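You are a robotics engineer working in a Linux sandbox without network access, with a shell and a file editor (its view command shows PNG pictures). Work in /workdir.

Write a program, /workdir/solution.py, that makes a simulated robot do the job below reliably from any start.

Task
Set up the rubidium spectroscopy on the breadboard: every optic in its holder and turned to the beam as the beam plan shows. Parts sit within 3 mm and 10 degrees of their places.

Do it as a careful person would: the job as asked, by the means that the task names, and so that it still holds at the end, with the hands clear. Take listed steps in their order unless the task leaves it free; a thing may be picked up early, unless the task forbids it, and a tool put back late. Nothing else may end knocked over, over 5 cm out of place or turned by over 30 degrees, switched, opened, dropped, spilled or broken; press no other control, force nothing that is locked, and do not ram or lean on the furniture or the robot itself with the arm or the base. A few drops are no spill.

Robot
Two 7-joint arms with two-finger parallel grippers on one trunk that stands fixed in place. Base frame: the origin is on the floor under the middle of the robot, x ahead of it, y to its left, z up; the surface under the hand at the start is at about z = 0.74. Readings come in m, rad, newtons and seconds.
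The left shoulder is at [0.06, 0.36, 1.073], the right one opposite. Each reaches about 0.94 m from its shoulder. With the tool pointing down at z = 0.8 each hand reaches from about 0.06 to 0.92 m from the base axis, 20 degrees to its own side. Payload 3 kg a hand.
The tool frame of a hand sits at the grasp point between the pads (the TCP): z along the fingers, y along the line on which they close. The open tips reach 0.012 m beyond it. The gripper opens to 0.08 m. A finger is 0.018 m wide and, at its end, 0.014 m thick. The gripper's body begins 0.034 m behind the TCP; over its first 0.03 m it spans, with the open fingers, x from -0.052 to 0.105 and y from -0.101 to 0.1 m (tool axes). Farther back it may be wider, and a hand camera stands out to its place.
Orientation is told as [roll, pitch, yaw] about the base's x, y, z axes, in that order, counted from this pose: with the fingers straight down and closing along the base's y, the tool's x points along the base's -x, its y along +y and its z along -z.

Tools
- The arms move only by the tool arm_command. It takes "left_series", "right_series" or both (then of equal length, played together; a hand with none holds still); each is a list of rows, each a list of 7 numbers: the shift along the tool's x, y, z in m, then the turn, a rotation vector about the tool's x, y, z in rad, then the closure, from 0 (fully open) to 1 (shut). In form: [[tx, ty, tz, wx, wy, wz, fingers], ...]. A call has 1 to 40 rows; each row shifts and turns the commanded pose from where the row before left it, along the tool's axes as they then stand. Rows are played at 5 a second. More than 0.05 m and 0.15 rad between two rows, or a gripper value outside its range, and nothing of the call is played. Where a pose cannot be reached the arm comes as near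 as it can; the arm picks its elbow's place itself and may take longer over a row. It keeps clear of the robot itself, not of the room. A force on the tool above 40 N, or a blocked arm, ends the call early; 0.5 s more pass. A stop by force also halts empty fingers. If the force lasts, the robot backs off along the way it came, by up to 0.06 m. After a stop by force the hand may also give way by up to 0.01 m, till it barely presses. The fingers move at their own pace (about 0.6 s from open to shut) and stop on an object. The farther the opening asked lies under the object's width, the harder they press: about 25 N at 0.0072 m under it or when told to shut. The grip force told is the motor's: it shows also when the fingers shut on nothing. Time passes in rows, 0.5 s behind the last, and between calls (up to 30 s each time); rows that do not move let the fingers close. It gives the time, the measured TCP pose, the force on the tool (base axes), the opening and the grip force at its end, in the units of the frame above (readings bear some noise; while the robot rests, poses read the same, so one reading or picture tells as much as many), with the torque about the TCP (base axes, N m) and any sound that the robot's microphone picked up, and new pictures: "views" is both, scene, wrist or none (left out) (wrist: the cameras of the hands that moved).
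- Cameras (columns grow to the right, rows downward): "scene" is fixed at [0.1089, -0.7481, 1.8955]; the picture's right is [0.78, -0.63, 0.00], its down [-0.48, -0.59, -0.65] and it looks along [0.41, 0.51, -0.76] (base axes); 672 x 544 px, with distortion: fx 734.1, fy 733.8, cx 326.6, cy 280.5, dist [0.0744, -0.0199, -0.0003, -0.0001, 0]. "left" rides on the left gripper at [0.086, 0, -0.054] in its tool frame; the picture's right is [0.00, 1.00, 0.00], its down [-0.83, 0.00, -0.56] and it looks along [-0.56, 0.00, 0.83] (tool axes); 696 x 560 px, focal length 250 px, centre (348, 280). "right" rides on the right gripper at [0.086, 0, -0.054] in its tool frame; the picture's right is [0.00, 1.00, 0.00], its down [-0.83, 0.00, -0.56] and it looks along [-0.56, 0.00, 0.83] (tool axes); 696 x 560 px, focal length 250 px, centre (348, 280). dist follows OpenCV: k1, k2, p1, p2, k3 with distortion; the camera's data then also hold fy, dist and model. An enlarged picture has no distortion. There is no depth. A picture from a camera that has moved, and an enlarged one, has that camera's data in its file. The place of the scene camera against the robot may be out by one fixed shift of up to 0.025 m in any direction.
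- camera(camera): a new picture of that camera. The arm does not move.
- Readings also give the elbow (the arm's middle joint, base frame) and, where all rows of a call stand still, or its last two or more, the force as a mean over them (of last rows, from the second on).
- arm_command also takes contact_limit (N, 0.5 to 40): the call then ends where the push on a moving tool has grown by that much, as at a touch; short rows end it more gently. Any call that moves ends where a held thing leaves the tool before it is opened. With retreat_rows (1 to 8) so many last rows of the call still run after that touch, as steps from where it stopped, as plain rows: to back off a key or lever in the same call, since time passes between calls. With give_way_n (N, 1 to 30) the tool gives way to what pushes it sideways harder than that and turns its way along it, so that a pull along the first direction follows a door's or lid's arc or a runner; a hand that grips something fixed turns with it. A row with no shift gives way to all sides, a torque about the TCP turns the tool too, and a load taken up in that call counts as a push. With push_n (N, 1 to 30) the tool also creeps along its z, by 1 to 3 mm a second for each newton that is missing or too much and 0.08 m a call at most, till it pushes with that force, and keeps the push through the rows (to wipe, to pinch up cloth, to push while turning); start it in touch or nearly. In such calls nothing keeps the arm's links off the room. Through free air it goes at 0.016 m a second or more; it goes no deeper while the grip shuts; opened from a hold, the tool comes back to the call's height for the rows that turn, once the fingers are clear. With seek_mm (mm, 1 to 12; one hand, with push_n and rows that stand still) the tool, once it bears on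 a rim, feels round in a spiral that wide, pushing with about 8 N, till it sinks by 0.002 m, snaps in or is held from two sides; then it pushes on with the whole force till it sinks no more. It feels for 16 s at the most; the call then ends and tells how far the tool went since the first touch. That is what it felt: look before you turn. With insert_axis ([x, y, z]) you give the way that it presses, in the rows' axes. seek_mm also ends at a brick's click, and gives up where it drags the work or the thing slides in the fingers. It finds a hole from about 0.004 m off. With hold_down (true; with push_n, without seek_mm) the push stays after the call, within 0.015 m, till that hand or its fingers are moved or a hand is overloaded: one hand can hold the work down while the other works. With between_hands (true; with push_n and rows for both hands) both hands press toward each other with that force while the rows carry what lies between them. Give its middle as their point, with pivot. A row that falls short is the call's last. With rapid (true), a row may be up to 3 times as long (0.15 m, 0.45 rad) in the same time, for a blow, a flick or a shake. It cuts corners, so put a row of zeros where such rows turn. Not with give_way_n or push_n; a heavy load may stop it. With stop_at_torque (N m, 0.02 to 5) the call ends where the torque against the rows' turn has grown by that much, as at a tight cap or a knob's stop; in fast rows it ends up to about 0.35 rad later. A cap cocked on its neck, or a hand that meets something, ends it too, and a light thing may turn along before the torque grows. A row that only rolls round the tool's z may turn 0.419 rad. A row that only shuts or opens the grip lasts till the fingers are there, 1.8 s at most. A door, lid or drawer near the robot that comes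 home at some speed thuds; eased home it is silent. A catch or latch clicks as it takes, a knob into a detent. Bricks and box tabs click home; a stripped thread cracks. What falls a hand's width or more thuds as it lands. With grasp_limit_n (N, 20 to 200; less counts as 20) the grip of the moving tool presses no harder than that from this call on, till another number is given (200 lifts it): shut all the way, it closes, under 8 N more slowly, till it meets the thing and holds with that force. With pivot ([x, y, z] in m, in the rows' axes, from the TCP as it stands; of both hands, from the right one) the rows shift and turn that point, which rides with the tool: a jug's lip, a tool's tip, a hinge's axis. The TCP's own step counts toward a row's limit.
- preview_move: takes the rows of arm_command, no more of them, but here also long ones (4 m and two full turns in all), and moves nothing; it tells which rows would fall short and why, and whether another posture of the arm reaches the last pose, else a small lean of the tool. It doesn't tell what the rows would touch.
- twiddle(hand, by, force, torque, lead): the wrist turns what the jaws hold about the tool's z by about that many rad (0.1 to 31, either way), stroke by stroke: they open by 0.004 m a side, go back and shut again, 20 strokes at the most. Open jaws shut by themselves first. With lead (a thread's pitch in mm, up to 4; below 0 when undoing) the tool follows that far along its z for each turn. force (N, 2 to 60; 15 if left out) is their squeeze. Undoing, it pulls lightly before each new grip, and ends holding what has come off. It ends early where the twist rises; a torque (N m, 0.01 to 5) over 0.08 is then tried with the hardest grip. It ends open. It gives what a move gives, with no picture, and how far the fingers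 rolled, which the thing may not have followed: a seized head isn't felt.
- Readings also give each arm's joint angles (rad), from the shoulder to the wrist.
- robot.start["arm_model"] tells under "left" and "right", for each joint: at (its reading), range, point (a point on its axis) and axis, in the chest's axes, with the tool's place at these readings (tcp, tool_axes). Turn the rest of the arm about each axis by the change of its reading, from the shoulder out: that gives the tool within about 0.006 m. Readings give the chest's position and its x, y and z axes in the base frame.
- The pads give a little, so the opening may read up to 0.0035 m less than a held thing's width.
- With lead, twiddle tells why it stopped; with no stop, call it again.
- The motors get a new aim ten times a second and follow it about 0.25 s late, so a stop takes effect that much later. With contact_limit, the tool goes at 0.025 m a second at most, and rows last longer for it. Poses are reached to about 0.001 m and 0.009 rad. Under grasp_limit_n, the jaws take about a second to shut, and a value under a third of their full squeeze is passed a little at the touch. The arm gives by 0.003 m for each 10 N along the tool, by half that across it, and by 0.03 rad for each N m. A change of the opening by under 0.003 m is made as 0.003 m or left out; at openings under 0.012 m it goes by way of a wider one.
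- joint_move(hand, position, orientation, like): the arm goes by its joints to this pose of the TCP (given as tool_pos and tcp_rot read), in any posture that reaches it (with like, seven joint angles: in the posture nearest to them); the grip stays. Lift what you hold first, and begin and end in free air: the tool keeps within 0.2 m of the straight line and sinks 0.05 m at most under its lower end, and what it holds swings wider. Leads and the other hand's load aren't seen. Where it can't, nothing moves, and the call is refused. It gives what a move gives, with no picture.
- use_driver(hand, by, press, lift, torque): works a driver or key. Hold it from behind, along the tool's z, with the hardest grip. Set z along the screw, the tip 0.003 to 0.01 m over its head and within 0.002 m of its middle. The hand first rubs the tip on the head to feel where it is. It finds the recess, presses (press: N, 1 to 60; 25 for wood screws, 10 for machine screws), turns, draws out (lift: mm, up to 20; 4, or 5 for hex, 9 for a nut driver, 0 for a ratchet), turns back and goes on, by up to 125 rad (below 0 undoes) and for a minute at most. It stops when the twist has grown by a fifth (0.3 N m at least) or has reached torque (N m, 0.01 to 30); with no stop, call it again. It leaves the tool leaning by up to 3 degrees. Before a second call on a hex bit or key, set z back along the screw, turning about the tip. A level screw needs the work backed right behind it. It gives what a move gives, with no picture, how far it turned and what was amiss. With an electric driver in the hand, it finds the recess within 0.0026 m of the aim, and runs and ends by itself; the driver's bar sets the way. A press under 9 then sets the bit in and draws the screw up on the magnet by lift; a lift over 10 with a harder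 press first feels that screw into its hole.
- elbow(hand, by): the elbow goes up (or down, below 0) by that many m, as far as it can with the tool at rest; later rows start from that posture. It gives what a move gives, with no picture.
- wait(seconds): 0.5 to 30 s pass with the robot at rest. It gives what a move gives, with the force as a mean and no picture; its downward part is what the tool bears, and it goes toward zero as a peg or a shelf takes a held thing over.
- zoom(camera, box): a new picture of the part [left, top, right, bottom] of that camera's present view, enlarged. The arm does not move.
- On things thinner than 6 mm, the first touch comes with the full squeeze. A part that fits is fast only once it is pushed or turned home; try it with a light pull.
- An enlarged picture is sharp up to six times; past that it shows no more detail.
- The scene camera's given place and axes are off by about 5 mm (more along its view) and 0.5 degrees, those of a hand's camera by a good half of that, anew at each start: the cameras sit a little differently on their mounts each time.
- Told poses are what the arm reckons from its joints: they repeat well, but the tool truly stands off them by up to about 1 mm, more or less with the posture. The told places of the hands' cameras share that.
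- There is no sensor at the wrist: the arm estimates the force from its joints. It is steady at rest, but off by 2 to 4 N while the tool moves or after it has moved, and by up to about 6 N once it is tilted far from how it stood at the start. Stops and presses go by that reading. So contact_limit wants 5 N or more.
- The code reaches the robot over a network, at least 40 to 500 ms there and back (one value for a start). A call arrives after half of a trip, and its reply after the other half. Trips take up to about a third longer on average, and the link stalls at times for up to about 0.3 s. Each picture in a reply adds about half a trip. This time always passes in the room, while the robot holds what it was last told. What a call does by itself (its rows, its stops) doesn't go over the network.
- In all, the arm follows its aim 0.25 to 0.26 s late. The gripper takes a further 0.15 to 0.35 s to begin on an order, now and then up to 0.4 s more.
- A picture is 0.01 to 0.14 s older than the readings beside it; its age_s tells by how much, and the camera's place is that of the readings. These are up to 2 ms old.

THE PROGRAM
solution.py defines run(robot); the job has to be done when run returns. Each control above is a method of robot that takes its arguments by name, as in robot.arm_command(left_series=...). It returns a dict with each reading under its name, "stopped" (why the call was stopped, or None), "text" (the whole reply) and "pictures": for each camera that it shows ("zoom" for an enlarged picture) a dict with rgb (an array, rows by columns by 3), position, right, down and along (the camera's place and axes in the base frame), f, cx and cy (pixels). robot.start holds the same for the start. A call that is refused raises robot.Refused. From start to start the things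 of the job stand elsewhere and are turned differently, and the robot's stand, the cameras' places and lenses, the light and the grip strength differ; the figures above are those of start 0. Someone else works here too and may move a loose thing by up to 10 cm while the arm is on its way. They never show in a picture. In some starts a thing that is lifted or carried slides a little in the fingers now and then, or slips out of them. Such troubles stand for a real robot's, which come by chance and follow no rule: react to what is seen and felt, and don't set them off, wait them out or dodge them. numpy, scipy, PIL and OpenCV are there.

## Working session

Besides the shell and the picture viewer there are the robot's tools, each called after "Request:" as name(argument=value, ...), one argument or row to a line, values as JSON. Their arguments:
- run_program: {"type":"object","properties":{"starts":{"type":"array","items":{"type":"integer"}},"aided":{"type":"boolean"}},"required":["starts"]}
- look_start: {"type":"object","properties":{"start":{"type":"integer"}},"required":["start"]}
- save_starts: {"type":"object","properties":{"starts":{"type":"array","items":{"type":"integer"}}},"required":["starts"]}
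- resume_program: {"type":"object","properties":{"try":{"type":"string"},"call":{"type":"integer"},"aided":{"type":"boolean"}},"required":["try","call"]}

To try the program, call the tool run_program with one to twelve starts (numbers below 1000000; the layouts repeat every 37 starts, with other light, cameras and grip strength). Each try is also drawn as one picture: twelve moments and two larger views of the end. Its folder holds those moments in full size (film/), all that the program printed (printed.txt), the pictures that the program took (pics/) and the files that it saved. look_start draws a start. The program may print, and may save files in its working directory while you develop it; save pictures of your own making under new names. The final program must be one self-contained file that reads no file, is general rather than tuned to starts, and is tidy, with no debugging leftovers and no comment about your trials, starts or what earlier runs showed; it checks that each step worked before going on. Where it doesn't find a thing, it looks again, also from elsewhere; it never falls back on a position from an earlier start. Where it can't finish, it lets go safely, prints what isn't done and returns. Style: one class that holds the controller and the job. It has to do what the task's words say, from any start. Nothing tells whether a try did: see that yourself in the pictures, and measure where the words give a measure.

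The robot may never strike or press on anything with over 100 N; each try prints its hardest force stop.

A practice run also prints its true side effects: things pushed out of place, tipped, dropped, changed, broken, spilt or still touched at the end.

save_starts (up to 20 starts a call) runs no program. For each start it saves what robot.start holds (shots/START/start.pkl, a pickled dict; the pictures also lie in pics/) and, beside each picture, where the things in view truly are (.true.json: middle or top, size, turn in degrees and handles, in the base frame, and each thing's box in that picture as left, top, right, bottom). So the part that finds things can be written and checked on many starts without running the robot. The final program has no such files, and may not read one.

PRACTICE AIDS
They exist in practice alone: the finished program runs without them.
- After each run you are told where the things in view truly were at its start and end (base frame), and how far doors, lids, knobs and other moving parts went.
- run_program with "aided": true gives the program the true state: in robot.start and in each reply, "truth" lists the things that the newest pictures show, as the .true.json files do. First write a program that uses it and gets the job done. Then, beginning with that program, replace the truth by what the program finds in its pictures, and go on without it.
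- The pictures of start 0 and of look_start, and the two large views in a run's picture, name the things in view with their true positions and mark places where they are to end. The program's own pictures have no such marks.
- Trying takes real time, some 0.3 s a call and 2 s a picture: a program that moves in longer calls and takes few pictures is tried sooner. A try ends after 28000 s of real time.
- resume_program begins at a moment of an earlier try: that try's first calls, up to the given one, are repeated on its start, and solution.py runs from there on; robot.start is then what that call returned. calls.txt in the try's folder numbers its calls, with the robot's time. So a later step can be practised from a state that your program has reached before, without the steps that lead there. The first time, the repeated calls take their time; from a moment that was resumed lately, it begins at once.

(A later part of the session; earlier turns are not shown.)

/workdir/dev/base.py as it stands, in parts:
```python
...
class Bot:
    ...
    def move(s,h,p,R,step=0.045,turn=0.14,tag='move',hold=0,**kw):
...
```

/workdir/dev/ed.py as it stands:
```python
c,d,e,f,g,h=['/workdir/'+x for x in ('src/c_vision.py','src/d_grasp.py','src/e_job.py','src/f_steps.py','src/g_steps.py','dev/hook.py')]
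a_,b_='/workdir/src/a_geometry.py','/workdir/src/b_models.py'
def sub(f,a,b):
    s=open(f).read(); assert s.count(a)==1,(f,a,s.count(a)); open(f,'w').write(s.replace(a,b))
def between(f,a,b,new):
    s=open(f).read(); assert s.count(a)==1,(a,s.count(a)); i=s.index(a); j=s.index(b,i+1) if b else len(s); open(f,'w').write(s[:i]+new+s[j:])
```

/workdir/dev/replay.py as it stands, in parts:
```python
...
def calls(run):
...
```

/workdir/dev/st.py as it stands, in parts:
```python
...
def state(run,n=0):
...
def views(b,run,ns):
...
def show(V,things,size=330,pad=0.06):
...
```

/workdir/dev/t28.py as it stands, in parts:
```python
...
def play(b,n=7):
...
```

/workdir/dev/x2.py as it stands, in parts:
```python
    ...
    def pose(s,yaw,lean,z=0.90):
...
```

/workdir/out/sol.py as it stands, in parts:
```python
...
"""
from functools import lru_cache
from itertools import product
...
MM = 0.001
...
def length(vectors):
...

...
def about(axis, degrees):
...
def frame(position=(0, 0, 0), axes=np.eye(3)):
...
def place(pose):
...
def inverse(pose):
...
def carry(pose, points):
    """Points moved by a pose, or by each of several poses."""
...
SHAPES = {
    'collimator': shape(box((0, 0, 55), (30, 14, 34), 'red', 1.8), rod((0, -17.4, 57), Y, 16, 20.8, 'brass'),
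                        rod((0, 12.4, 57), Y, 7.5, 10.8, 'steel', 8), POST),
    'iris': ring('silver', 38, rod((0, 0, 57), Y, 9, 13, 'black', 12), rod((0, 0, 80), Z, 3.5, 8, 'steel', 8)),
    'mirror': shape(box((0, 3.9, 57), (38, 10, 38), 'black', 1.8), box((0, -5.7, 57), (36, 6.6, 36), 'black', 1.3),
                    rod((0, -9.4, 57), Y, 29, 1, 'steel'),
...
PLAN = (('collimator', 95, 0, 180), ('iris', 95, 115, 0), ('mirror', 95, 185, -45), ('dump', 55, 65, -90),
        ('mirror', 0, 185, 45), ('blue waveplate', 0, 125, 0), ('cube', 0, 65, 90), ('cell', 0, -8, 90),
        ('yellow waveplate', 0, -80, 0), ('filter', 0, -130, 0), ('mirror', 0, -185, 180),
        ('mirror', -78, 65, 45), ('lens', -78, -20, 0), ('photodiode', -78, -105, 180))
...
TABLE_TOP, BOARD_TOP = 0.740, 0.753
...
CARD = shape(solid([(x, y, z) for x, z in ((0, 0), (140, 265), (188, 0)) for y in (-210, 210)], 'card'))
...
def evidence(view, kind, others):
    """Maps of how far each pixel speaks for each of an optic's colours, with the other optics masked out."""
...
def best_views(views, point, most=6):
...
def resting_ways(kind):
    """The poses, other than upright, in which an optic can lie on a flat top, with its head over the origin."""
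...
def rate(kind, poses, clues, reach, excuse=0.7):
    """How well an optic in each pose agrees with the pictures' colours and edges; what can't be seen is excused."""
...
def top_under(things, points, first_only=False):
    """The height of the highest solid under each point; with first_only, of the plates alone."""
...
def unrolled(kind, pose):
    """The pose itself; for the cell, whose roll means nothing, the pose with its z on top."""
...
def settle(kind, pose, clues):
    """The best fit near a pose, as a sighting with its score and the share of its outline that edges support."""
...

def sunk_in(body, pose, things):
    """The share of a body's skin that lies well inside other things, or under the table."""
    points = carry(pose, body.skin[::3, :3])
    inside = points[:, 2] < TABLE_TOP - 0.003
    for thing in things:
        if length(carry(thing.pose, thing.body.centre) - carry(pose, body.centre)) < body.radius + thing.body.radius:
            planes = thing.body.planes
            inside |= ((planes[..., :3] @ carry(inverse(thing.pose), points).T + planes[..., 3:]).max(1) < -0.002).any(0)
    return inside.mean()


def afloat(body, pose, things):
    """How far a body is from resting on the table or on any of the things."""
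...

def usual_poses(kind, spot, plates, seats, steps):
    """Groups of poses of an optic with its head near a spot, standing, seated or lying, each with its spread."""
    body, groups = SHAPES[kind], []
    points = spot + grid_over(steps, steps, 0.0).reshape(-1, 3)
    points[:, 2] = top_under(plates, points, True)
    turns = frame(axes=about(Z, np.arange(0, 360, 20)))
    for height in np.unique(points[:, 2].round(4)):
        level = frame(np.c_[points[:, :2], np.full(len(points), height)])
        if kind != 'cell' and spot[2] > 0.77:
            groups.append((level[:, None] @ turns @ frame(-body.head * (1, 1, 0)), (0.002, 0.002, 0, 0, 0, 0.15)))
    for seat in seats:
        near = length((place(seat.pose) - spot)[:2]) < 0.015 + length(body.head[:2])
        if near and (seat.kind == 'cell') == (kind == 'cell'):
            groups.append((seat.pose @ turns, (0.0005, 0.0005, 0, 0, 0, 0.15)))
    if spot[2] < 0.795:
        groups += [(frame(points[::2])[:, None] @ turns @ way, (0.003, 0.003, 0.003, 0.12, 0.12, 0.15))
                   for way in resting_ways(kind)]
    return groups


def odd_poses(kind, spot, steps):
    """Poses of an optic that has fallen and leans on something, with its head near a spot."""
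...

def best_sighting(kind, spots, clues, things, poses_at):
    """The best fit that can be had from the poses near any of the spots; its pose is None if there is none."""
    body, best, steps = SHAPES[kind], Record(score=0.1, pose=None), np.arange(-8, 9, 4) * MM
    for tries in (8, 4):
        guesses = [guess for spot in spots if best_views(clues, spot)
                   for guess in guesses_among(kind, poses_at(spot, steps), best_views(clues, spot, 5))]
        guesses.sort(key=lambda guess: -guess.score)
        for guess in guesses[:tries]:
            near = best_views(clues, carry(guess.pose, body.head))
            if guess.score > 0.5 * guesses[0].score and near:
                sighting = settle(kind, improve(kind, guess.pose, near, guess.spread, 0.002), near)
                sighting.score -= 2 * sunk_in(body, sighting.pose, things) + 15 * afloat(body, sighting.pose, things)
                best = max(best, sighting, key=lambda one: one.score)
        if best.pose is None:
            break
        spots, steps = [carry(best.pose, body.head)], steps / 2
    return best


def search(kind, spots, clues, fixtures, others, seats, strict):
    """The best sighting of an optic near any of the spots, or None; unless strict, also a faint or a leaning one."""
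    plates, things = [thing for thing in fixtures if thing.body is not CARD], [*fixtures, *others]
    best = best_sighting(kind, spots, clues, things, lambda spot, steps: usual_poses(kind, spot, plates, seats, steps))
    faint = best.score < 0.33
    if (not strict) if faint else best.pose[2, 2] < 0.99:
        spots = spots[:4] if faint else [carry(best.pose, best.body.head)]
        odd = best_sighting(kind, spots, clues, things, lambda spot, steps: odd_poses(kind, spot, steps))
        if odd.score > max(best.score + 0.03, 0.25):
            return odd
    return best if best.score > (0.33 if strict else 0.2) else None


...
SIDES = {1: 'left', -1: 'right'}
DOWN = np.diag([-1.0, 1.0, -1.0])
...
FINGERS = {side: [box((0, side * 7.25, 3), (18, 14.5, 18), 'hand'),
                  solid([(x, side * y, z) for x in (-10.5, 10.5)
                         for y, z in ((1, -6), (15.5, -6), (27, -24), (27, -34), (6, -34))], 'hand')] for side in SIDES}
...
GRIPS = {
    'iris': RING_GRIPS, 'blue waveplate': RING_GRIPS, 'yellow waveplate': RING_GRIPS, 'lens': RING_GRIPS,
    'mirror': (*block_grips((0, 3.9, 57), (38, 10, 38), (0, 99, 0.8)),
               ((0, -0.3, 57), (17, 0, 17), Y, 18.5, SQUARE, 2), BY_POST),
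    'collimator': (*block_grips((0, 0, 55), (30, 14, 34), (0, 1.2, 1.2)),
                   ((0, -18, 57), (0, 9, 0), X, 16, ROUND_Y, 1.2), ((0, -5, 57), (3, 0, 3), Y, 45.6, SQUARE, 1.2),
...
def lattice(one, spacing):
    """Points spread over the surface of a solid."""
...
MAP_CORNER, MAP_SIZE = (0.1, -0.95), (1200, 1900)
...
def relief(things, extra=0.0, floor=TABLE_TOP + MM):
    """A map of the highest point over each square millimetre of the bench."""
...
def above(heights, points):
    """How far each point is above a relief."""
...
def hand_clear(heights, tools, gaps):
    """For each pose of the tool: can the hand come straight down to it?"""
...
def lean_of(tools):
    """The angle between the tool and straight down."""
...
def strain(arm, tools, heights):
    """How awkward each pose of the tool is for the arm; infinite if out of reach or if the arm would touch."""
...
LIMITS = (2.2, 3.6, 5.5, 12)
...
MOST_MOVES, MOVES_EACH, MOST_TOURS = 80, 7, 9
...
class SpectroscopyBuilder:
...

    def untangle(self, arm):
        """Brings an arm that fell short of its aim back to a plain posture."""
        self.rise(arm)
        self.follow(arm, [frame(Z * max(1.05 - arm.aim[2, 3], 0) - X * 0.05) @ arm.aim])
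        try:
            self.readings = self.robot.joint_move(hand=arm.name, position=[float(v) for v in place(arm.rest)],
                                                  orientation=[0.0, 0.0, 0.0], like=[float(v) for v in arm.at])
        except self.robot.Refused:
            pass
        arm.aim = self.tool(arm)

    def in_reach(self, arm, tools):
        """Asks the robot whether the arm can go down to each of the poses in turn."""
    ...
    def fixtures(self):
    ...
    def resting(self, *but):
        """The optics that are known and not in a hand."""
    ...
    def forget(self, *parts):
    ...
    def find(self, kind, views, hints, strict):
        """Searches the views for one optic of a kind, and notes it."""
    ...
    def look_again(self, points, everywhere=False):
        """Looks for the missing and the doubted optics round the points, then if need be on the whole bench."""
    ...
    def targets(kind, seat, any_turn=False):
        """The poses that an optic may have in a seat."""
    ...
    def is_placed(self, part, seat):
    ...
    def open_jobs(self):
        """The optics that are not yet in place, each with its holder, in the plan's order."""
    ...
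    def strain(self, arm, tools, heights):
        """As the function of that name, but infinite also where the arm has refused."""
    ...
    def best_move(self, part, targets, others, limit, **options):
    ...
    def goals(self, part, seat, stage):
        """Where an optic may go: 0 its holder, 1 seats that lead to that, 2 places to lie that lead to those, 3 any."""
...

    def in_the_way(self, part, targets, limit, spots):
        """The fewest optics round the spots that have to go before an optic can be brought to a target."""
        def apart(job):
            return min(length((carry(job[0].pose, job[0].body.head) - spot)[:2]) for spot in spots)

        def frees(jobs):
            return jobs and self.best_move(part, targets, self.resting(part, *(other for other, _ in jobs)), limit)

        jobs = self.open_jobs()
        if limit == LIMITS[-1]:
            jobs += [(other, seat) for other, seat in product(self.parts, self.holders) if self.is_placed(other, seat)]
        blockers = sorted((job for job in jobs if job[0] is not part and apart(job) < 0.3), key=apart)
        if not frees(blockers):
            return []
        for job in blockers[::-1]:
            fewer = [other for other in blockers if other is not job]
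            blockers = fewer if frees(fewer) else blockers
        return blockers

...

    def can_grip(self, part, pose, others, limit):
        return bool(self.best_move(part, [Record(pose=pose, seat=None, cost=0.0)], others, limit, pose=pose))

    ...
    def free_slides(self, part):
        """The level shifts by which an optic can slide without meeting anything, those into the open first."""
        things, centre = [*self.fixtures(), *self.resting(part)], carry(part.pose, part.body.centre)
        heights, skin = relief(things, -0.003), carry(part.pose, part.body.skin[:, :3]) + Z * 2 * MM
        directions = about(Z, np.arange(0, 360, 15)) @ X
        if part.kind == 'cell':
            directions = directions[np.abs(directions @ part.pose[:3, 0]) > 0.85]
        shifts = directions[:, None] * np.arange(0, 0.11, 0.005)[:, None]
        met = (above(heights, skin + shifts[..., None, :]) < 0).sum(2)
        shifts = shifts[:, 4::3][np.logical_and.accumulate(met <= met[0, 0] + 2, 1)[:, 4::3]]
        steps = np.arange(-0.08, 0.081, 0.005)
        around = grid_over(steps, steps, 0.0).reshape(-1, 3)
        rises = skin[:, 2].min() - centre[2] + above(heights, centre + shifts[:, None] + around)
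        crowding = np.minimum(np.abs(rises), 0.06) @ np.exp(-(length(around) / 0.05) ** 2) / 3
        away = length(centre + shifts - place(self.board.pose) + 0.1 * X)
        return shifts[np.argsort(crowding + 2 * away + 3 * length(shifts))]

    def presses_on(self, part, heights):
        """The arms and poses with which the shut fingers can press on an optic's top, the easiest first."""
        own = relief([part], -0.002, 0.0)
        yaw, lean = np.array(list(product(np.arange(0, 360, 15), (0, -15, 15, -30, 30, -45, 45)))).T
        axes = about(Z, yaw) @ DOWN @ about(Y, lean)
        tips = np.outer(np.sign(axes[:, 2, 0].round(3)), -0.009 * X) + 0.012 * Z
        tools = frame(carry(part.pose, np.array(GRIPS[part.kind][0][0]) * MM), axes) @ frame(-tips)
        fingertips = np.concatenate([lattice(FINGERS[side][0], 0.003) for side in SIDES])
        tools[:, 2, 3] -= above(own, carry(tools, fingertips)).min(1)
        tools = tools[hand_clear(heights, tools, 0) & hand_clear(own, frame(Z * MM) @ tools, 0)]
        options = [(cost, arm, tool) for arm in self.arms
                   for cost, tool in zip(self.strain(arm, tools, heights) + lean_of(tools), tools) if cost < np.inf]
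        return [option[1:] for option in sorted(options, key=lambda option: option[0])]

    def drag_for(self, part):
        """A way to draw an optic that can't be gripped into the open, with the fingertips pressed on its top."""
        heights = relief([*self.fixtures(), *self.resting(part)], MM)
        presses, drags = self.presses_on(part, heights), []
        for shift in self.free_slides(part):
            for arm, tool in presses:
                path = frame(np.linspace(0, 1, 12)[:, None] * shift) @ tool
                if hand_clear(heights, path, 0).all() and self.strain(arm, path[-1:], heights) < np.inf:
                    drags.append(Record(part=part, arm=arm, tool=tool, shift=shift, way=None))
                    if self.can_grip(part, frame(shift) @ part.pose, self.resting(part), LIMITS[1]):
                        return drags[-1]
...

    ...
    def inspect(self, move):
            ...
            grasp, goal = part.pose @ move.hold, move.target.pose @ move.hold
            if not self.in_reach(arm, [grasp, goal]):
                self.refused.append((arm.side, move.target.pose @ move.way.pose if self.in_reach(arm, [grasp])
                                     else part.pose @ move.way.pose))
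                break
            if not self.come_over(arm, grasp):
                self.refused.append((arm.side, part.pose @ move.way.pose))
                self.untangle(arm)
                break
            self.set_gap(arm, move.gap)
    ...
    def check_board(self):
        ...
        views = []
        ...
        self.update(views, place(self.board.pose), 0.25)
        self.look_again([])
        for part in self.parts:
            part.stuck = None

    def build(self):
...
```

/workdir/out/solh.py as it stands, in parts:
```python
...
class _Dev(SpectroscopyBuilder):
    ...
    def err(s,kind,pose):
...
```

View /workdir/out/a.png

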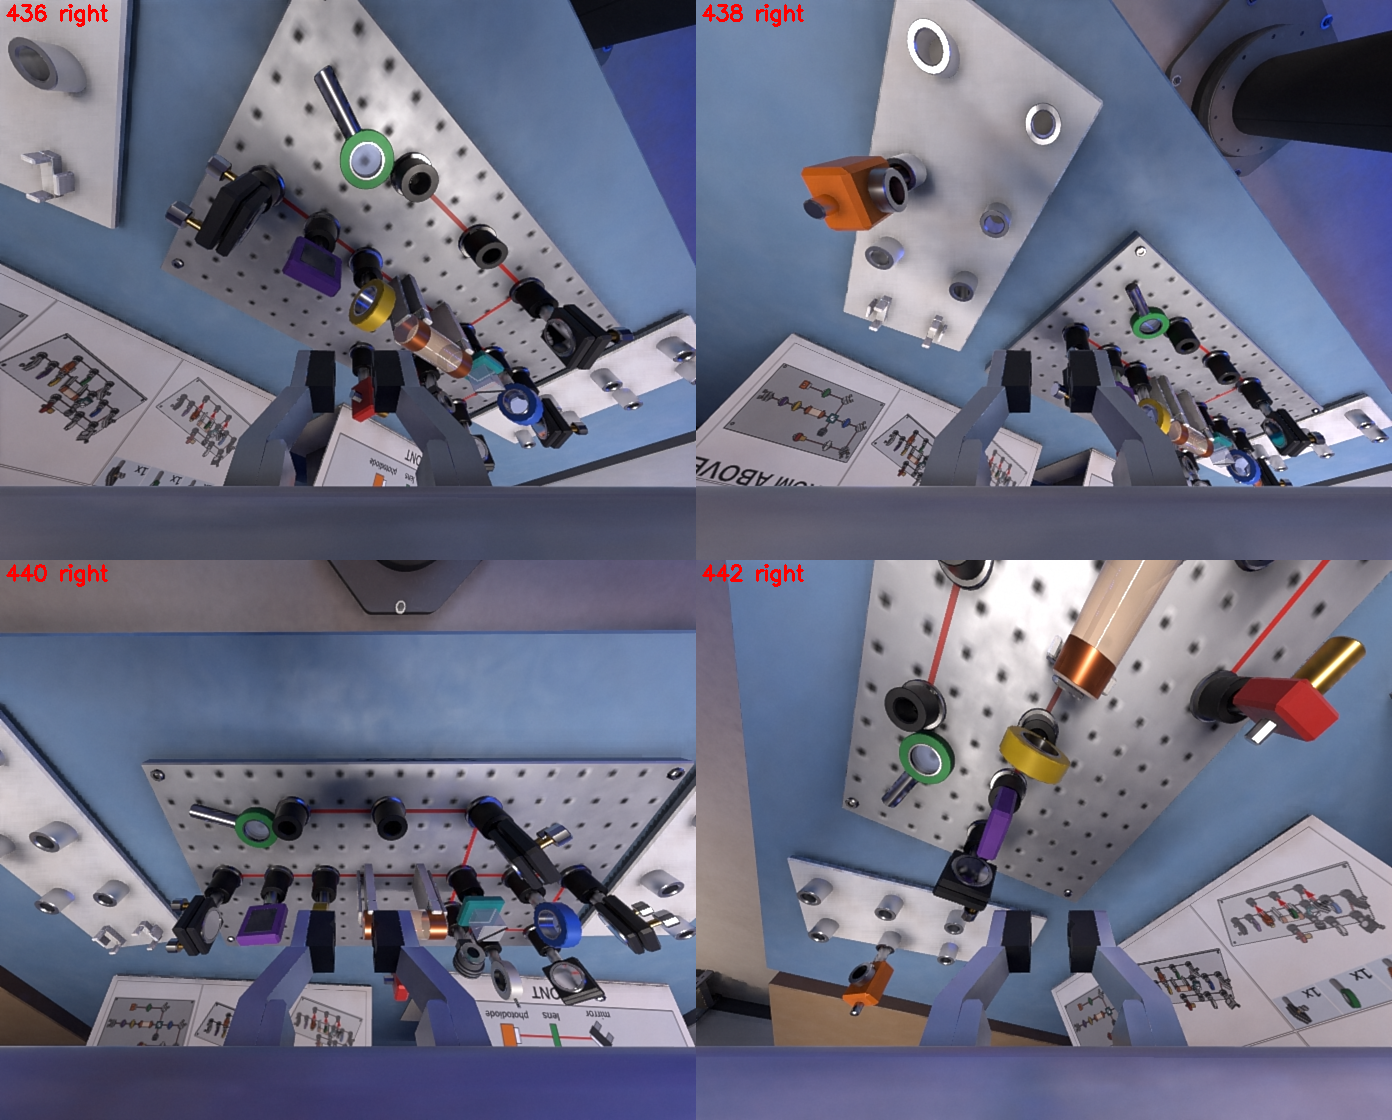

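```bash
cd /workdir/dev; cat > /tmp/c6.py <<'E'
from st import *
run='020_start16'; b=state(run,419); V=views(b,run,[436,438,440,442])
f=[p for p in b.parts if p.kind=='filter'][0]; l=[p for p in b.parts if p.kind=='lens'][0]
b.forget(f,l)
seat=[s for s in b.holders if s.kind=='filter'][0]
clues=[evidence(v,'filter',b.resting()) for v in V]
T=seat.pose@frame(axes=about(Z,97))
near=best_views(clues,carry(T,f.body.head)); print(len(near))
s=settle('filter',T,near); print(s.score,s.support,sunk_in(f.body,s.pose,[*b.fixtures(),*b.resting()]),afloat(f.body,s.pose,[*b.fixtures(),*b.resting()]),b.err('filter',s.pose))
print([rate('filter',T[None],[c],0.0013).round(2) for c in clues])
b.find('filter',V,[carry(f.pose,f.body.head)],True); print([ (p.score,b.err('filter',p.pose)) for p in b.parts if p.kind=='filter'])
show(V,[(f.body,s.pose)])
E
PYTHONPATH=.:$PYTHONPATH python /tmp/c6.py
```

```text
3
0.35295691699332044 0.4982781371092595 0.12811387900355872 0 ERR(-0.2 1.1 0.1) y-0 t0/0
[array([0.37]), array([0.]), array([0.3]), array([0.04])]
[]
```

View /workdir/out/a.png

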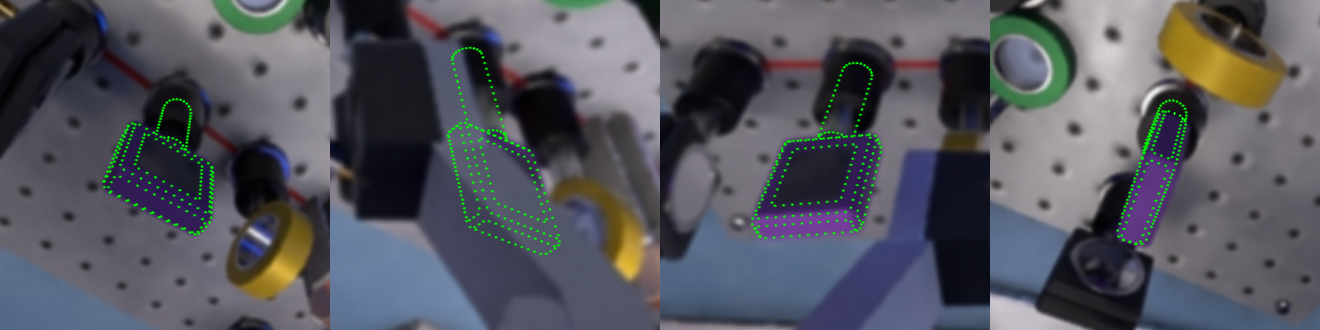

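```bash
cd /workdir/dev; cat > /tmp/p.py <<'E'
from ed import *
between(c,'def sunk_in(','def usual_poses','''def misfit(body, pose, things, seats):
    """How much speaks against a pose outside any seat: the body is sunk in other things, or it rests on nothing."""
    if pose[2, 2] > 0.99 and any(length(place(seat.pose) - place(pose)) < 0.003 for seat in seats):
        return 0.0
    points = carry(pose, body.skin[::2, :3])
    inside = points[:, 2] < TABLE_TOP - 0.003
    for thing in things:
        if length(carry(thing.pose, thing.body.centre) - carry(pose, body.centre)) < body.radius + thing.body.radius:
            local, planes = carry(inverse(thing.pose), points).T, thing.body.planes
            inside |= ((planes[..., :3] @ local + planes[..., 3:]).max(1) < -0.002).any(0)
    return 2 * inside.mean() + 15 * max((points[:, 2] - top_under(things, points)).min(), 0)


''')
sub(c,'def best_sighting(kind, spots, clues, things, poses_at):','def best_sighting(kind, spots, clues, things, seats, poses_at):')
sub(c,'sighting.score -= 2 * sunk_in(body, sighting.pose, things) + 15 * afloat(body, sighting.pose, things)','sighting.score -= misfit(body, sighting.pose, things, seats)')
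sub(c,'''    best = best_sighting(kind, spots, clues, things, lambda spot, steps: usual_poses(kind, spot, plates, seats, steps))
''','''    best = best_sighting(kind, spots, clues, things, seats, partial(usual_poses, kind, plates, seats))
''')
sub(c,'''odd = best_sighting(kind, spots, clues, things, lambda spot, steps: odd_poses(kind, spot, steps))''','''odd = best_sighting(kind, spots, clues, things, seats, partial(odd_poses, kind))''')
sub(c,'def usual_poses(kind, spot, plates, seats, steps):','def usual_poses(kind, plates, seats, spot, steps):')
sub(a_,'from functools import lru_cache','from functools import lru_cache, partial')
E
PYTHONPATH=.:$PYTHONPATH python /tmp/p.py; sed -i '/^s=settle/d;/^show/d' /tmp/c6.py; PYTHONPATH=.:$PYTHONPATH python /tmp/c6.py
cat > t37.py <<'E'
# stress: one part fallen near a card (c<seed>) or anywhere (a<seed>) or on the board (b<seed>), earlier optics already in place
from st import *
from t8 import tell
from t28 import play
import glob
RUNS=[d.split('/')[-1] for d in sorted(glob.glob('/workdir/runs/020*')+glob.glob('/workdir/runs/019*')+glob.glob('/workdir/runs/018_start1[45]'))]
def case(name):
    mode,seed=name[0],int(name[1:]); rng=np.random.default_rng(seed); b=state(RUNS[seed%len(RUNS)],0); b.say=lambda *a:None
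    k=rng.integers(14); kind=PLAN[k][0]; body=SHAPES[kind]; ways=resting_ways(kind)
    new=lambda kind,P:Record(kind=kind,body=SHAPES[kind],pose=P,moved=0,handy=None,stuck=None)
    b.parts=[] if mode=='c' else [new(s.kind,s.pose.copy()) for s in b.holders[:k]]
    plates=[t for t in b.fixtures() if t.body is not CARD]; cards=[t for t in b.furniture if t.body is CARD]
    C0,C1=relief(cards,-0.009,0.0),relief(cards,0.012,0.0); O=relief(b.parts,-0.002,0.0)
    for _ in range(100000):
        xy=carry(b.board.pose,np.array({'b':[rng.uniform(-.12,.12),rng.uniform(-.21,.21),0],'a':[rng.uniform(-.19,.22),rng.uniform(-.5,.5),0],'c':[rng.uniform(.13,.21),rng.uniform(-.45,.45),0]}[mode]))
        xy[2]=top_under(plates,xy[None],True)[0]
        way=ways[min(rng.geometric(0.5)-1,len(ways)-1)]
        P=unrolled(kind,frame(xy,about(Z,rng.uniform(0,360)))@way)
        pts=carry(P,body.skin[:,:3]); tops=top_under(plates,pts)
        if (pts[:,2]-tops).min()>-0.0005 and above(C0,pts).min()>0 and above(O,pts).min()>0 and np.ptp(top_under(plates,pts,True))<0.001 and (mode!='c' or above(C1,pts).min()<0):
            b.parts.append(new(kind,P)); return b
if __name__=='__main__':
  for a in sys.argv[1:]:
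    b=case(a)
    if not b: print(a,'none'); continue
    p=b.parts[-1]; t0=time.time(); at=(place(inverse(b.board.pose)@p.pose@frame(p.body.head))*1e3).round(); o=play(b,16)
    print(a,'STUCK' if b.open_jobs() else 'ok',p.kind,at,'bx%.2f'%b.board.pose[0,3],' '.join(o),f't{time.time()-t0:.0f}',flush=True)
E
cat two.sh; timeout 560 ./two.sh t37.py $(seq -f c%g 0 19) 2>&1 | cut -c1-200
```

```text
3
[array([0.37]), array([0.]), array([0.3]), array([0.04])]
[(np.float64(0.35777189997859293), 'ERR(-0.2 1.1 0.1) y-0 t0/0')]
#!/bin/bash
# two.sh script args... : splits the args over two cores
export OMP_NUM_THREADS=1 OPENBLAS_NUM_THREADS=1; cd /workdir/dev; s=$1; shift; A=(); B=(); i=0
for x in "$@"; do if (( i++ % 2 )); then B+=("$x"); else A+=("$x"); fi; done
python $s "${A[@]}" > /tmp/a.txt 2>&1 &
sleep 4; python $s "${B[@]}" > /tmp/b.txt 2>&1; wait; cat /tmp/a.txt /tmp/b.txt | grep -v "^DONE"
c0 ok mirror [189. 190.   8.] bx0.68 DRAG mirr[ -9. -34.] l30 mirr>HOME:l2.3(w38 l21/60) t21
c2 ok mirror [ 197. -103.    6.] bx0.53 mirr>floor:l8.3(w38 l27/27) mirr>floor:l4.7(w38 l39/37) mirr>socket:r5.5(w18 l31/60) mirr>HOME:r0.1 t58
c4 ok mirror [205. 149.   1.] bx0.59 mirr>floor:l2.9(w38 l0/0) mirr>HOME:l1.1(w38 l30/60) t16
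c6 ok cube [208. 294.   9.] bx0.54 cube>floor:l7.0(w13 l15/29) cube>HOME:l4.6(w20 l46/60) t15
c8 ok mirror [ 203. -209.    6.] bx0.69 mirr>floor:r7.0(w38 l37/37) mirr>HOME:r3.4(w18 l31/60) t14
c10 ok mirror [ 198. -174.    6.] bx0.69 mirr>floor:r10.8(w13 l40/40) mirr>floor:r4.7(w38 l39/37) mirr>socket:r3.8(w18 l31/60) mirr>HOME:r0.1 t28
c12 ok yellow waveplate [170. -46.   6.] bx0.69 yell>HOME:r2.7(w12 l32/45) t2
c14 ok mirror [188. 273.   6.] bx0.68 mirr>HOME:l4.1(w18 l45/45) t2
c16 ok cell [194. 150.  -1.] bx0.53 cell>floor:l4.3(w70 l5/5) cell>HOME:l0.0 t11
c18 ok lens [175. 130.   6.] bx0.59 lens>HOME:l1.9(w12 l17/60) t0
c1 ok cube [ 193. -177.    4.] bx0.73 DRAG cube[-35.   0.] l45 cube>floor:r6.5(w34 l31/31) cube>HOME:l4.2(w20 l61/45) t21
c3 ok mirror [177. 214.   9.] bx0.64 mirr>floor:l5.7(w38 l28/22) mirr>HOME:l3.4(w18 l31/60) t20
c5 ok filter [200.   5.   5.] bx0.69 DRAG filt[-18. -30.] l45 filt>HOME:r3.4(w10 l30/60) t21
c7 ok photodiode [181.  63.  -1.] bx0.53 phot>HOME:r2.0(w32 l30/60) t0
c9 ok blue waveplate [ 207. -331.   -7.] bx0.59 blue>floor:r2.6(w38 l0/0) blue>socket:r1.8(w38 l30/60) blue>HOME:r0.0 t35
c11 ok iris [197. -30.  -6.] bx0.53 iris>floor:r2.6(w38 l0/0) iris>socket:r1.8(w38 l30/60) iris>HOME:r0.0 t29
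c13 ok lens [ 189. -212.   -7.] bx0.63 lens>socket:r1.9(w38 l30/60) lens>HOME:r0.0 t3
c15 ok photodiode [ 205. -434.    7.] bx0.73 phot>floor:r9.1(w13 l33/33) phot>HOME:r1.0(w32 l30/60) t15
c17 ok mirror [ 199. -136.    6.] bx0.64 mirr>floor:l8.9(w38 l27/27) mirr>floor:l4.5(w38 l27/67) mirr>HOME:l3.4(w18 l31/60) t34
c19 ok yellow waveplate [179. 192.   6.] bx0.69 yell>HOME:l2.3(w12 l17/60) t3
```

```bash
cd /workdir/dev; cat > /tmp/p.py <<'E'
from ed import *
between(f,'    def presses_on(','    def drag_for','''    def presses_on(self, part, heights):
        """The arms and poses with which the shut fingers can press on an optic's head or post, the easiest first."""
        own = relief([part], -0.002, 0.0)
        yaw, lean = np.array(list(product(np.arange(0, 360, 15), (0, -15, 15, -30, 30, -45, 45)))).T
        axes = about(Z, yaw) @ DOWN @ about(Y, lean)
        tips = np.outer(np.sign(axes[:, 2, 0].round(3)), -0.009 * X) + 0.012 * Z
        fingertips = np.concatenate([lattice(FINGERS[side][0], 0.003) for side in SIDES])
        middle = np.array(GRIPS[part.kind][0][0]) * MM
        options = []
        for spot in (middle, 0.025 * X, -0.025 * X) if part.kind == 'cell' else (middle, 0.026 * Z, 0.012 * Z):
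            tools = frame(carry(part.pose, spot), axes) @ frame(-tips)
            tools[:, 2, 3] -= above(own, carry(tools, fingertips)).min(1)
            tools = tools[hand_clear(heights, tools, 0) & hand_clear(own, frame(Z * MM) @ tools, 0)]
            for arm in self.arms:
                costs = self.strain(arm, tools, heights) + lean_of(tools) + 40 * length(spot - middle)
                options += [(cost, arm, tool) for cost, tool in zip(costs, tools) if cost < np.inf]
        return [option[1:] for option in sorted(options, key=lambda option: option[0])]

''')
sub(f,'crowding + 2 * away + 3 * length(shifts)','crowding + 2 * away + 1.5 * length(shifts)')
sub(g,'''        self.look_again([])
        for part in self.parts:
            part.stuck = None
''','''        self.look_again([carry(part.pose, part.body.centre) for part in self.parts if part.stuck is part.pose])
        for part in self.parts:
            part.stuck = None
''')
sub(g,'''            if not self.in_reach(arm, [grasp, goal]):
                self.refused.append((arm.side, move.target.pose @ move.way.pose if self.in_reach(arm, [grasp])
                                     else part.pose @ move.way.pose))
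                break
''','''            if not self.in_reach(arm, [grasp, goal]):
                if self.is_wound(arm):
                    self.untangle(arm)
                else:
                    beyond = move.target if self.in_reach(arm, [grasp]) else part
                    self.refused.append((arm.side, beyond.pose @ move.way.pose))
                break
''')
sub(e,'''    def untangle(self, arm):''','''    def is_wound(self, arm):
        """Has the shoulder turned far from its plain posture?"""
        return abs(self.readings[arm.name + '_joint angles'][0] - arm.at[0]) > 1.5

    def untangle(self, arm):''')
E
PYTHONPATH=.:$PYTHONPATH python /tmp/p.py
cat > /tmp/c7.py <<'E'
from st import *
for run in ['020_start16','020_start18','020_start19','020_start21']:
    J={'left':[],'right':[]}
    for n,(name,kw,r) in enumerate(calls(run)):
        if isinstance(r,dict) and 'left_joint angles' in r:
            for k in J: J[k].append((n,*r[k+'_joint angles']))
    for k in J:
        A=np.array(J[k]); print(run,k,'j1',A[:,1].min(),A[:,1].max(),'share>1.5',(np.abs(A[:,1])>1.5).mean().round(2))
    if run=='020_start16':
        A=np.array(J['right']); print(A[(A[:,0]>505)&(A[:,0]<566)][::2,:4].tolist())
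E
PYTHONPATH=.:$PYTHONPATH python /tmp/c7.py; python t28.py 020_start17:400 020_start17:30
```

```text
020_start16 left j1 -0.66 1.681 share>1.5 0.02
020_start16 right j1 -1.567 2.859 share>1.5 0.4
[[506.0, 1.897, -1.1, -1.967], [509.0, 1.707, -0.988, -1.876], [513.0, 1.635, -0.784, -1.991], [517.0, 2.1, -0.874, -2.438], [523.0, 2.032, -0.93, -2.321], [529.0, 1.593, -0.869, -1.918], [534.0, 1.791, -0.99, -2.009], [536.0, 1.892, -1.147, -2.159], [539.0, 1.915, -1.185, -2.19], [541.0, 1.885, -1.136, -2.152], [544.0, 1.517, -1.433, -1.721], [547.0, 2.656, -0.789, -2.454], [549.0, 2.513, -0.552, -2.281], [552.0, 2.534, -0.686, -2.012], [558.0, 2.642, -0.86, -2.063], [564.0, 2.354, -0.18, -2.112]]
020_start18 left j1 -0.794 1.299 share>1.5 0.0
020_start18 right j1 -2.601 0.618 share>1.5 0.12
020_start19 left j1 -2.697 0.347 share>1.5 0.5
020_start19 right j1 -2.224 0.618 share>1.5 0.03
020_start21 left j1 -2.69 0.838 share>1.5 0.16
020_start21 right j1 -2.868 0.279 share>1.5 0.34
020_start17:400 ok 5 DRAG lens[ 0. 35.] l0 DRAG lens[ 0. 20.] l0 lens>floor:l4.3(w38 l9/0) lens>HOME:l2.0(w38 l45/47) phot>HOME:l0.8 t74
020_start17:30 ok 21 iris>HOME:l0.0 cell>floor:r0.5 yell>socket:r0.0 filt>socket:r0.1 mirr>socket:r0.6 DRAG lens[ 0. 50.] l30 lens>floor:l3.7(w38 l9/0) lens>socket:l1.8(w38 l30/60) coll>HOME:l0.0 mirr>HOME:l0.1 dump>HOME:r0.0 cube>HOME:l1.7(w34 l0/0) cell>HOME:r0.2 mirr>HOME:l0.2 blue>HOME:l0.1 yell>HOME:r0.0 filt>HOME:r0.1 mirr>HOME:r0.1 mirr>HOME:l0.1 lens>HOME:l0.0 phot>HOME:l0.8 t106
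```

```bash
cd /workdir/dev; python - <<'E'
s=open('t37.py').read()
s=s.replace("""'c':[rng.uniform(.13,.21),rng.uniform(-.45,.45),0]}[mode]))
""","""'c':[rng.uniform(.13,.21),rng.uniform(-.45,.45),0],'g':[rng.uniform(.15,.22),rng.uniform(-.55,.55),0]}[mode]))
        if mode=='g' and not any(q[0]>-0.01 and 0.21<abs(q[1])<0.24 for q in (carry(inverse(t.pose),xy) for t in cards)): continue
""").replace("[] if mode=='c' else","[] if mode in 'cg' else").replace("for _ in range(100000)","for _ in range(30000)")
open('t37.py','w').write(s)
E
(./two.sh t37.py $(seq -f g%g 0 19) $(seq -f b%g 100 139) $(seq -f a%g 200 239) > /tmp/stress1.txt 2>&1); cut -c1-220 /tmp/stress1.txt
```

```text
Still running in the background as job /tmp/bash_jobs.1000/ec17c9478eb1 (pid 8408).
```

```bash
cd /workdir/dev; grep -c " ok " /tmp/stress1.txt; grep -v " ok " /tmp/stress1.txt | cut -c1-250; grep "DRAG" /tmp/stress1.txt | grep " ok " | cut -c1-250; awk '{print $NF}' /tmp/stress1.txt | tr -d t | sort -n | tail -n 8 | xargs
```

```text
91
g4 none
g18 none
g1 STUCK cube [215. -60.   4.] bx0.73  t9
g5 none
g13 none
g15 STUCK photodiode [213. -57.  -1.] bx0.73  t11
g19 none
a215 STUCK lens [160.  24.  -7.] bx0.69  t21
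a233 STUCK iris [156. 139.  14.] bx0.59 DRAG iris[  9. -34.] l0 DRAG iris[ -0. -20.] l0 DRAG iris[ -0. -20.] l0 DRAG iris[  5. -19.] l0 DRAG iris[  5. -19.] l0 DRAG iris[  5. -19.] l15 DRAG iris[ -5. -19.] l15 t208
g10 ok mirror [200. -39.   6.] bx0.69 DRAG mirr[-21.  77.] l45 mirr>socket:l5.2(w18 l31/60) mirr>HOME:l0.1 t22
g9 ok blue waveplate [217. -55.   6.] bx0.59 DRAG blue[-35.  35.] l15 DRAG blue[-5. 19.] l15 DRAG blue[-5. 19.] l15 blue>floor:l8.0(w13 l46/45) blue>HOME:l2.1(w38 l45/52) t115
b137 ok cube [-33.  38.  22.] bx0.53 DRAG cube[-19.  -5.] l0 cube>floor:r6.9(w13 l36/22) cube>socket:r3.7(w34 l46/60) cube>HOME:r1.7(w34 l0/0) t41
a231 ok mirror [158. -62.   6.] bx0.53 DRAG mirr[13. 48.] l15 mirr>floor:l6.9(w38 l7/7) mirr>HOME:l3.4(w18 l31/60) t42
61 61 63 66 74 112 115 208
```

```bash
cd /workdir/dev; cat t20.py; cat > /tmp/c8.py <<'E'
from t37 import *
ims=[]
for a in sys.argv[1:]:
    b=case(a); p=b.parts[-1]; H=relief([*b.fixtures(),*b.parts],-0.002); c=((carry(p.pose,p.body.centre)[:2]-MAP_CORNER)/MM).astype(int)
    im=cv2.applyColorMap(np.clip((H[c[0]-200:c[0]+130,c[1]-165:c[1]+165][::-1,::-1]-0.74)*2500,0,255).astype(np.uint8),cv2.COLORMAP_TURBO); ims.append(cv2.resize(im,None,fx=2,fy=2))
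    Hh=relief([*b.fixtures(),*b.resting(p)],MM); print(a,p.kind,vv_(place(p.pose)),'presses',len(b.presses_on(p,Hh)),'without others',len(b.presses_on(p,relief(b.fixtures(),MM))),'slides',len(b.free_slides(p)), b.can_grip(p,p.pose,[],12))
cv2.imwrite('/workdir/out/a.png',np.hstack(ims))
E
PYTHONPATH=.:$PYTHONPATH python /tmp/c8.py a215 a233
```

```text
from st import *
import sys
def topmap(b,k=1):
    h=relief([*b.fixtures(),*b.resting()]); c=place(b.board.pose)
    x0,y0=((c[:2]-MAP_CORNER)/MM).astype(int); sub=h[x0-230:x0+300,max(y0-400,0):y0+400]
    im=cv2.applyColorMap(np.clip((sub-0.74)/0.11*255,0,255).astype(np.uint8),cv2.COLORMAP_TURBO)[::-1,::-1].copy()
    return cv2.resize(im,None,fx=1.5,fy=1.5)
if __name__=='__main__':
    b=state(sys.argv[1],int(sys.argv[2]))
    cv2.imwrite('/workdir/out/a.png',topmap(b))
a215 lens (896.0 9.8 746.3) presses 0 without others 5 slides 44 False
a233 iris (741.1 148.8 824.0) presses 429 without others 435 slides 84 True
```

View /workdir/out/a.png

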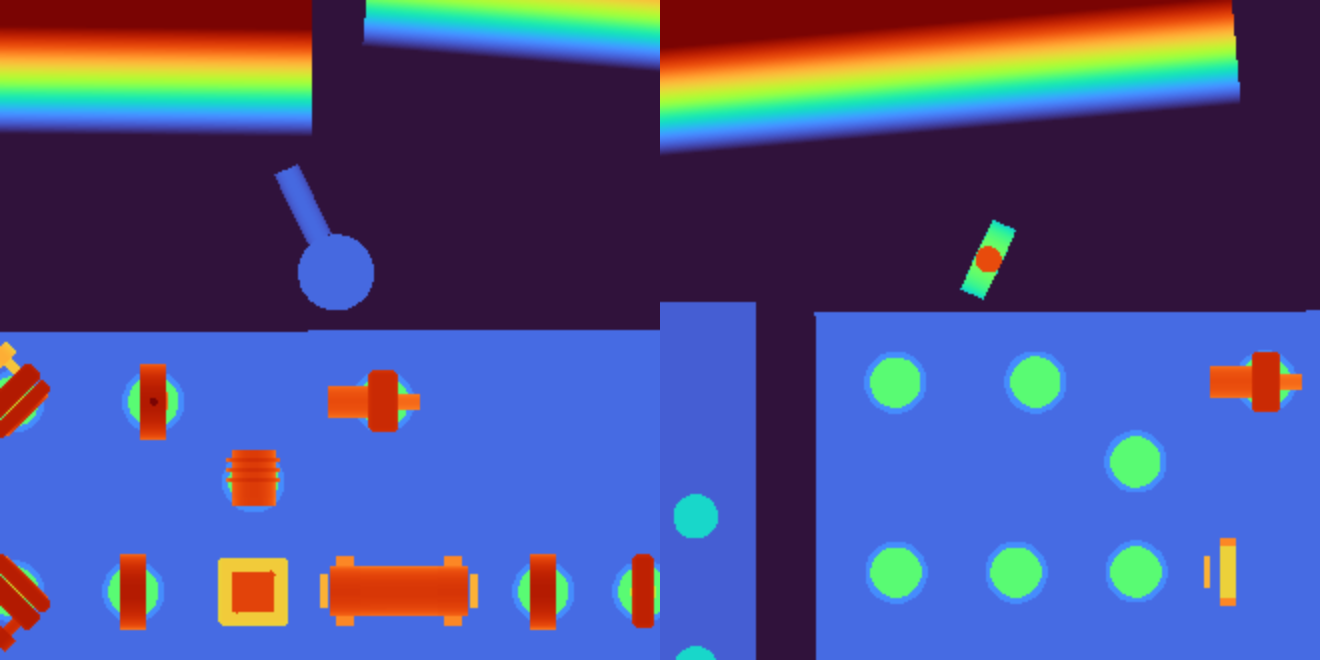

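```bash
cd /workdir/dev; cat > /tmp/p.py <<'E'
from ed import *
between(f,'    def in_the_way(','    def can_grip','''    def in_the_way(self, part, possible, spots, limit):
        """The fewest optics round the spots that have to go before something is possible among the others."""
        def apart(job):
            return min(length((carry(job[0].pose, job[0].body.head) - spot)[:2]) for spot in spots)

        def frees(jobs):
            return jobs and possible(self.resting(part, *(other for other, _ in jobs)))

        jobs = self.open_jobs()
        if limit == LIMITS[-1]:
            jobs += [(other, seat) for other, seat in product(self.parts, self.holders) if self.is_placed(other, seat)]
        blockers = sorted((job for job in jobs if job[0] is not part and apart(job) < 0.3), key=apart)
        if not frees(blockers):
            return []
        for job in blockers[::-1]:
            fewer = [other for other in blockers if other is not job]
            blockers = fewer if frees(fewer) else blockers
        return blockers

    def making_room(self, part, possible, spots, limit, depth):
        """A move that takes away one of the optics that are in the way, round an optic or the spots."""
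        spots = [carry(part.pose, part.body.centre), *spots]
        for blocker, seat in self.in_the_way(part, possible, spots, limit):
            for stage in (1, 2) if limit > LIMITS[1] else (1,):
                aside = [target for target in self.goals(blocker, seat, stage)
                         if min(length((place(target.pose) - spot)[:2]) for spot in spots) > 0.12]
                move = blocker.moved < MOVES_EACH and self.towards(blocker, aside, limit, depth - 1)
                if move:
                    return move
        return None

    def towards(self, part, targets, limit, depth):
        """A move that brings an optic to one of the targets, or that clears its way."""
        move = self.best_move(part, targets, self.resting(part), limit)
        if move or not (depth and targets):
            return move
        spots = [place(targets[0].pose)] * all(target.seat is targets[0].seat for target in targets)
        return self.making_room(part, partial(self.best_move, part, targets, limit=limit), spots, limit, depth)

''')
sub(f,'''    def presses_on(self, part, heights):
        """The arms and poses with which the shut fingers can press on an optic's head or post, the easiest first."""
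        own = relief([part], -0.002, 0.0)
''','''    def presses_on(self, part, others):
        """The arms and poses with which the shut fingers can press on an optic's head or post, the easiest first."""
        heights, own = relief([*self.fixtures(), *others], MM), relief([part], -0.002, 0.0)
''')
sub(f,'''        heights = relief([*self.fixtures(), *self.resting(part)], MM)
        presses, drags = self.presses_on(part, heights), []
''','''        heights = relief([*self.fixtures(), *self.resting(part)], MM)
        presses, drags = self.presses_on(part, self.resting(part)), []
        if not presses:
            return self.making_room(part, partial(self.presses_on, part), [], LIMITS[-1], 2)
''')
E
PYTHONPATH=.:$PYTHONPATH python /tmp/p.py; ./two.sh t37.py a215 g9 | cut -c1-400
```

```text
a215 ok lens [160.  24.  -7.] bx0.69 coll>socket:r0.9 DRAG lens[ 5. 19.] l30 iris>socket:l0.4 cube>socket:l3.4(w34 l0/0) cell>floor:r0.0 mirr>socket:r0.1 lens>socket:l3.5(w38 l30/64) coll>HOME:r0.4 iris>HOME:l0.3 cube>HOME:l1.7(w34 l0/0) cell>HOME:r0.1 mirr>HOME:r0.1 lens>HOME:l0.0 t140
g9 ok blue waveplate [217. -55.   6.] bx0.59 DRAG blue[-35.  35.] l15 DRAG blue[-5. 19.] l15 DRAG blue[-5. 19.] l15 blue>floor:l8.0(w13 l46/45) blue>HOME:l2.1(w38 l45/52) t113
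```

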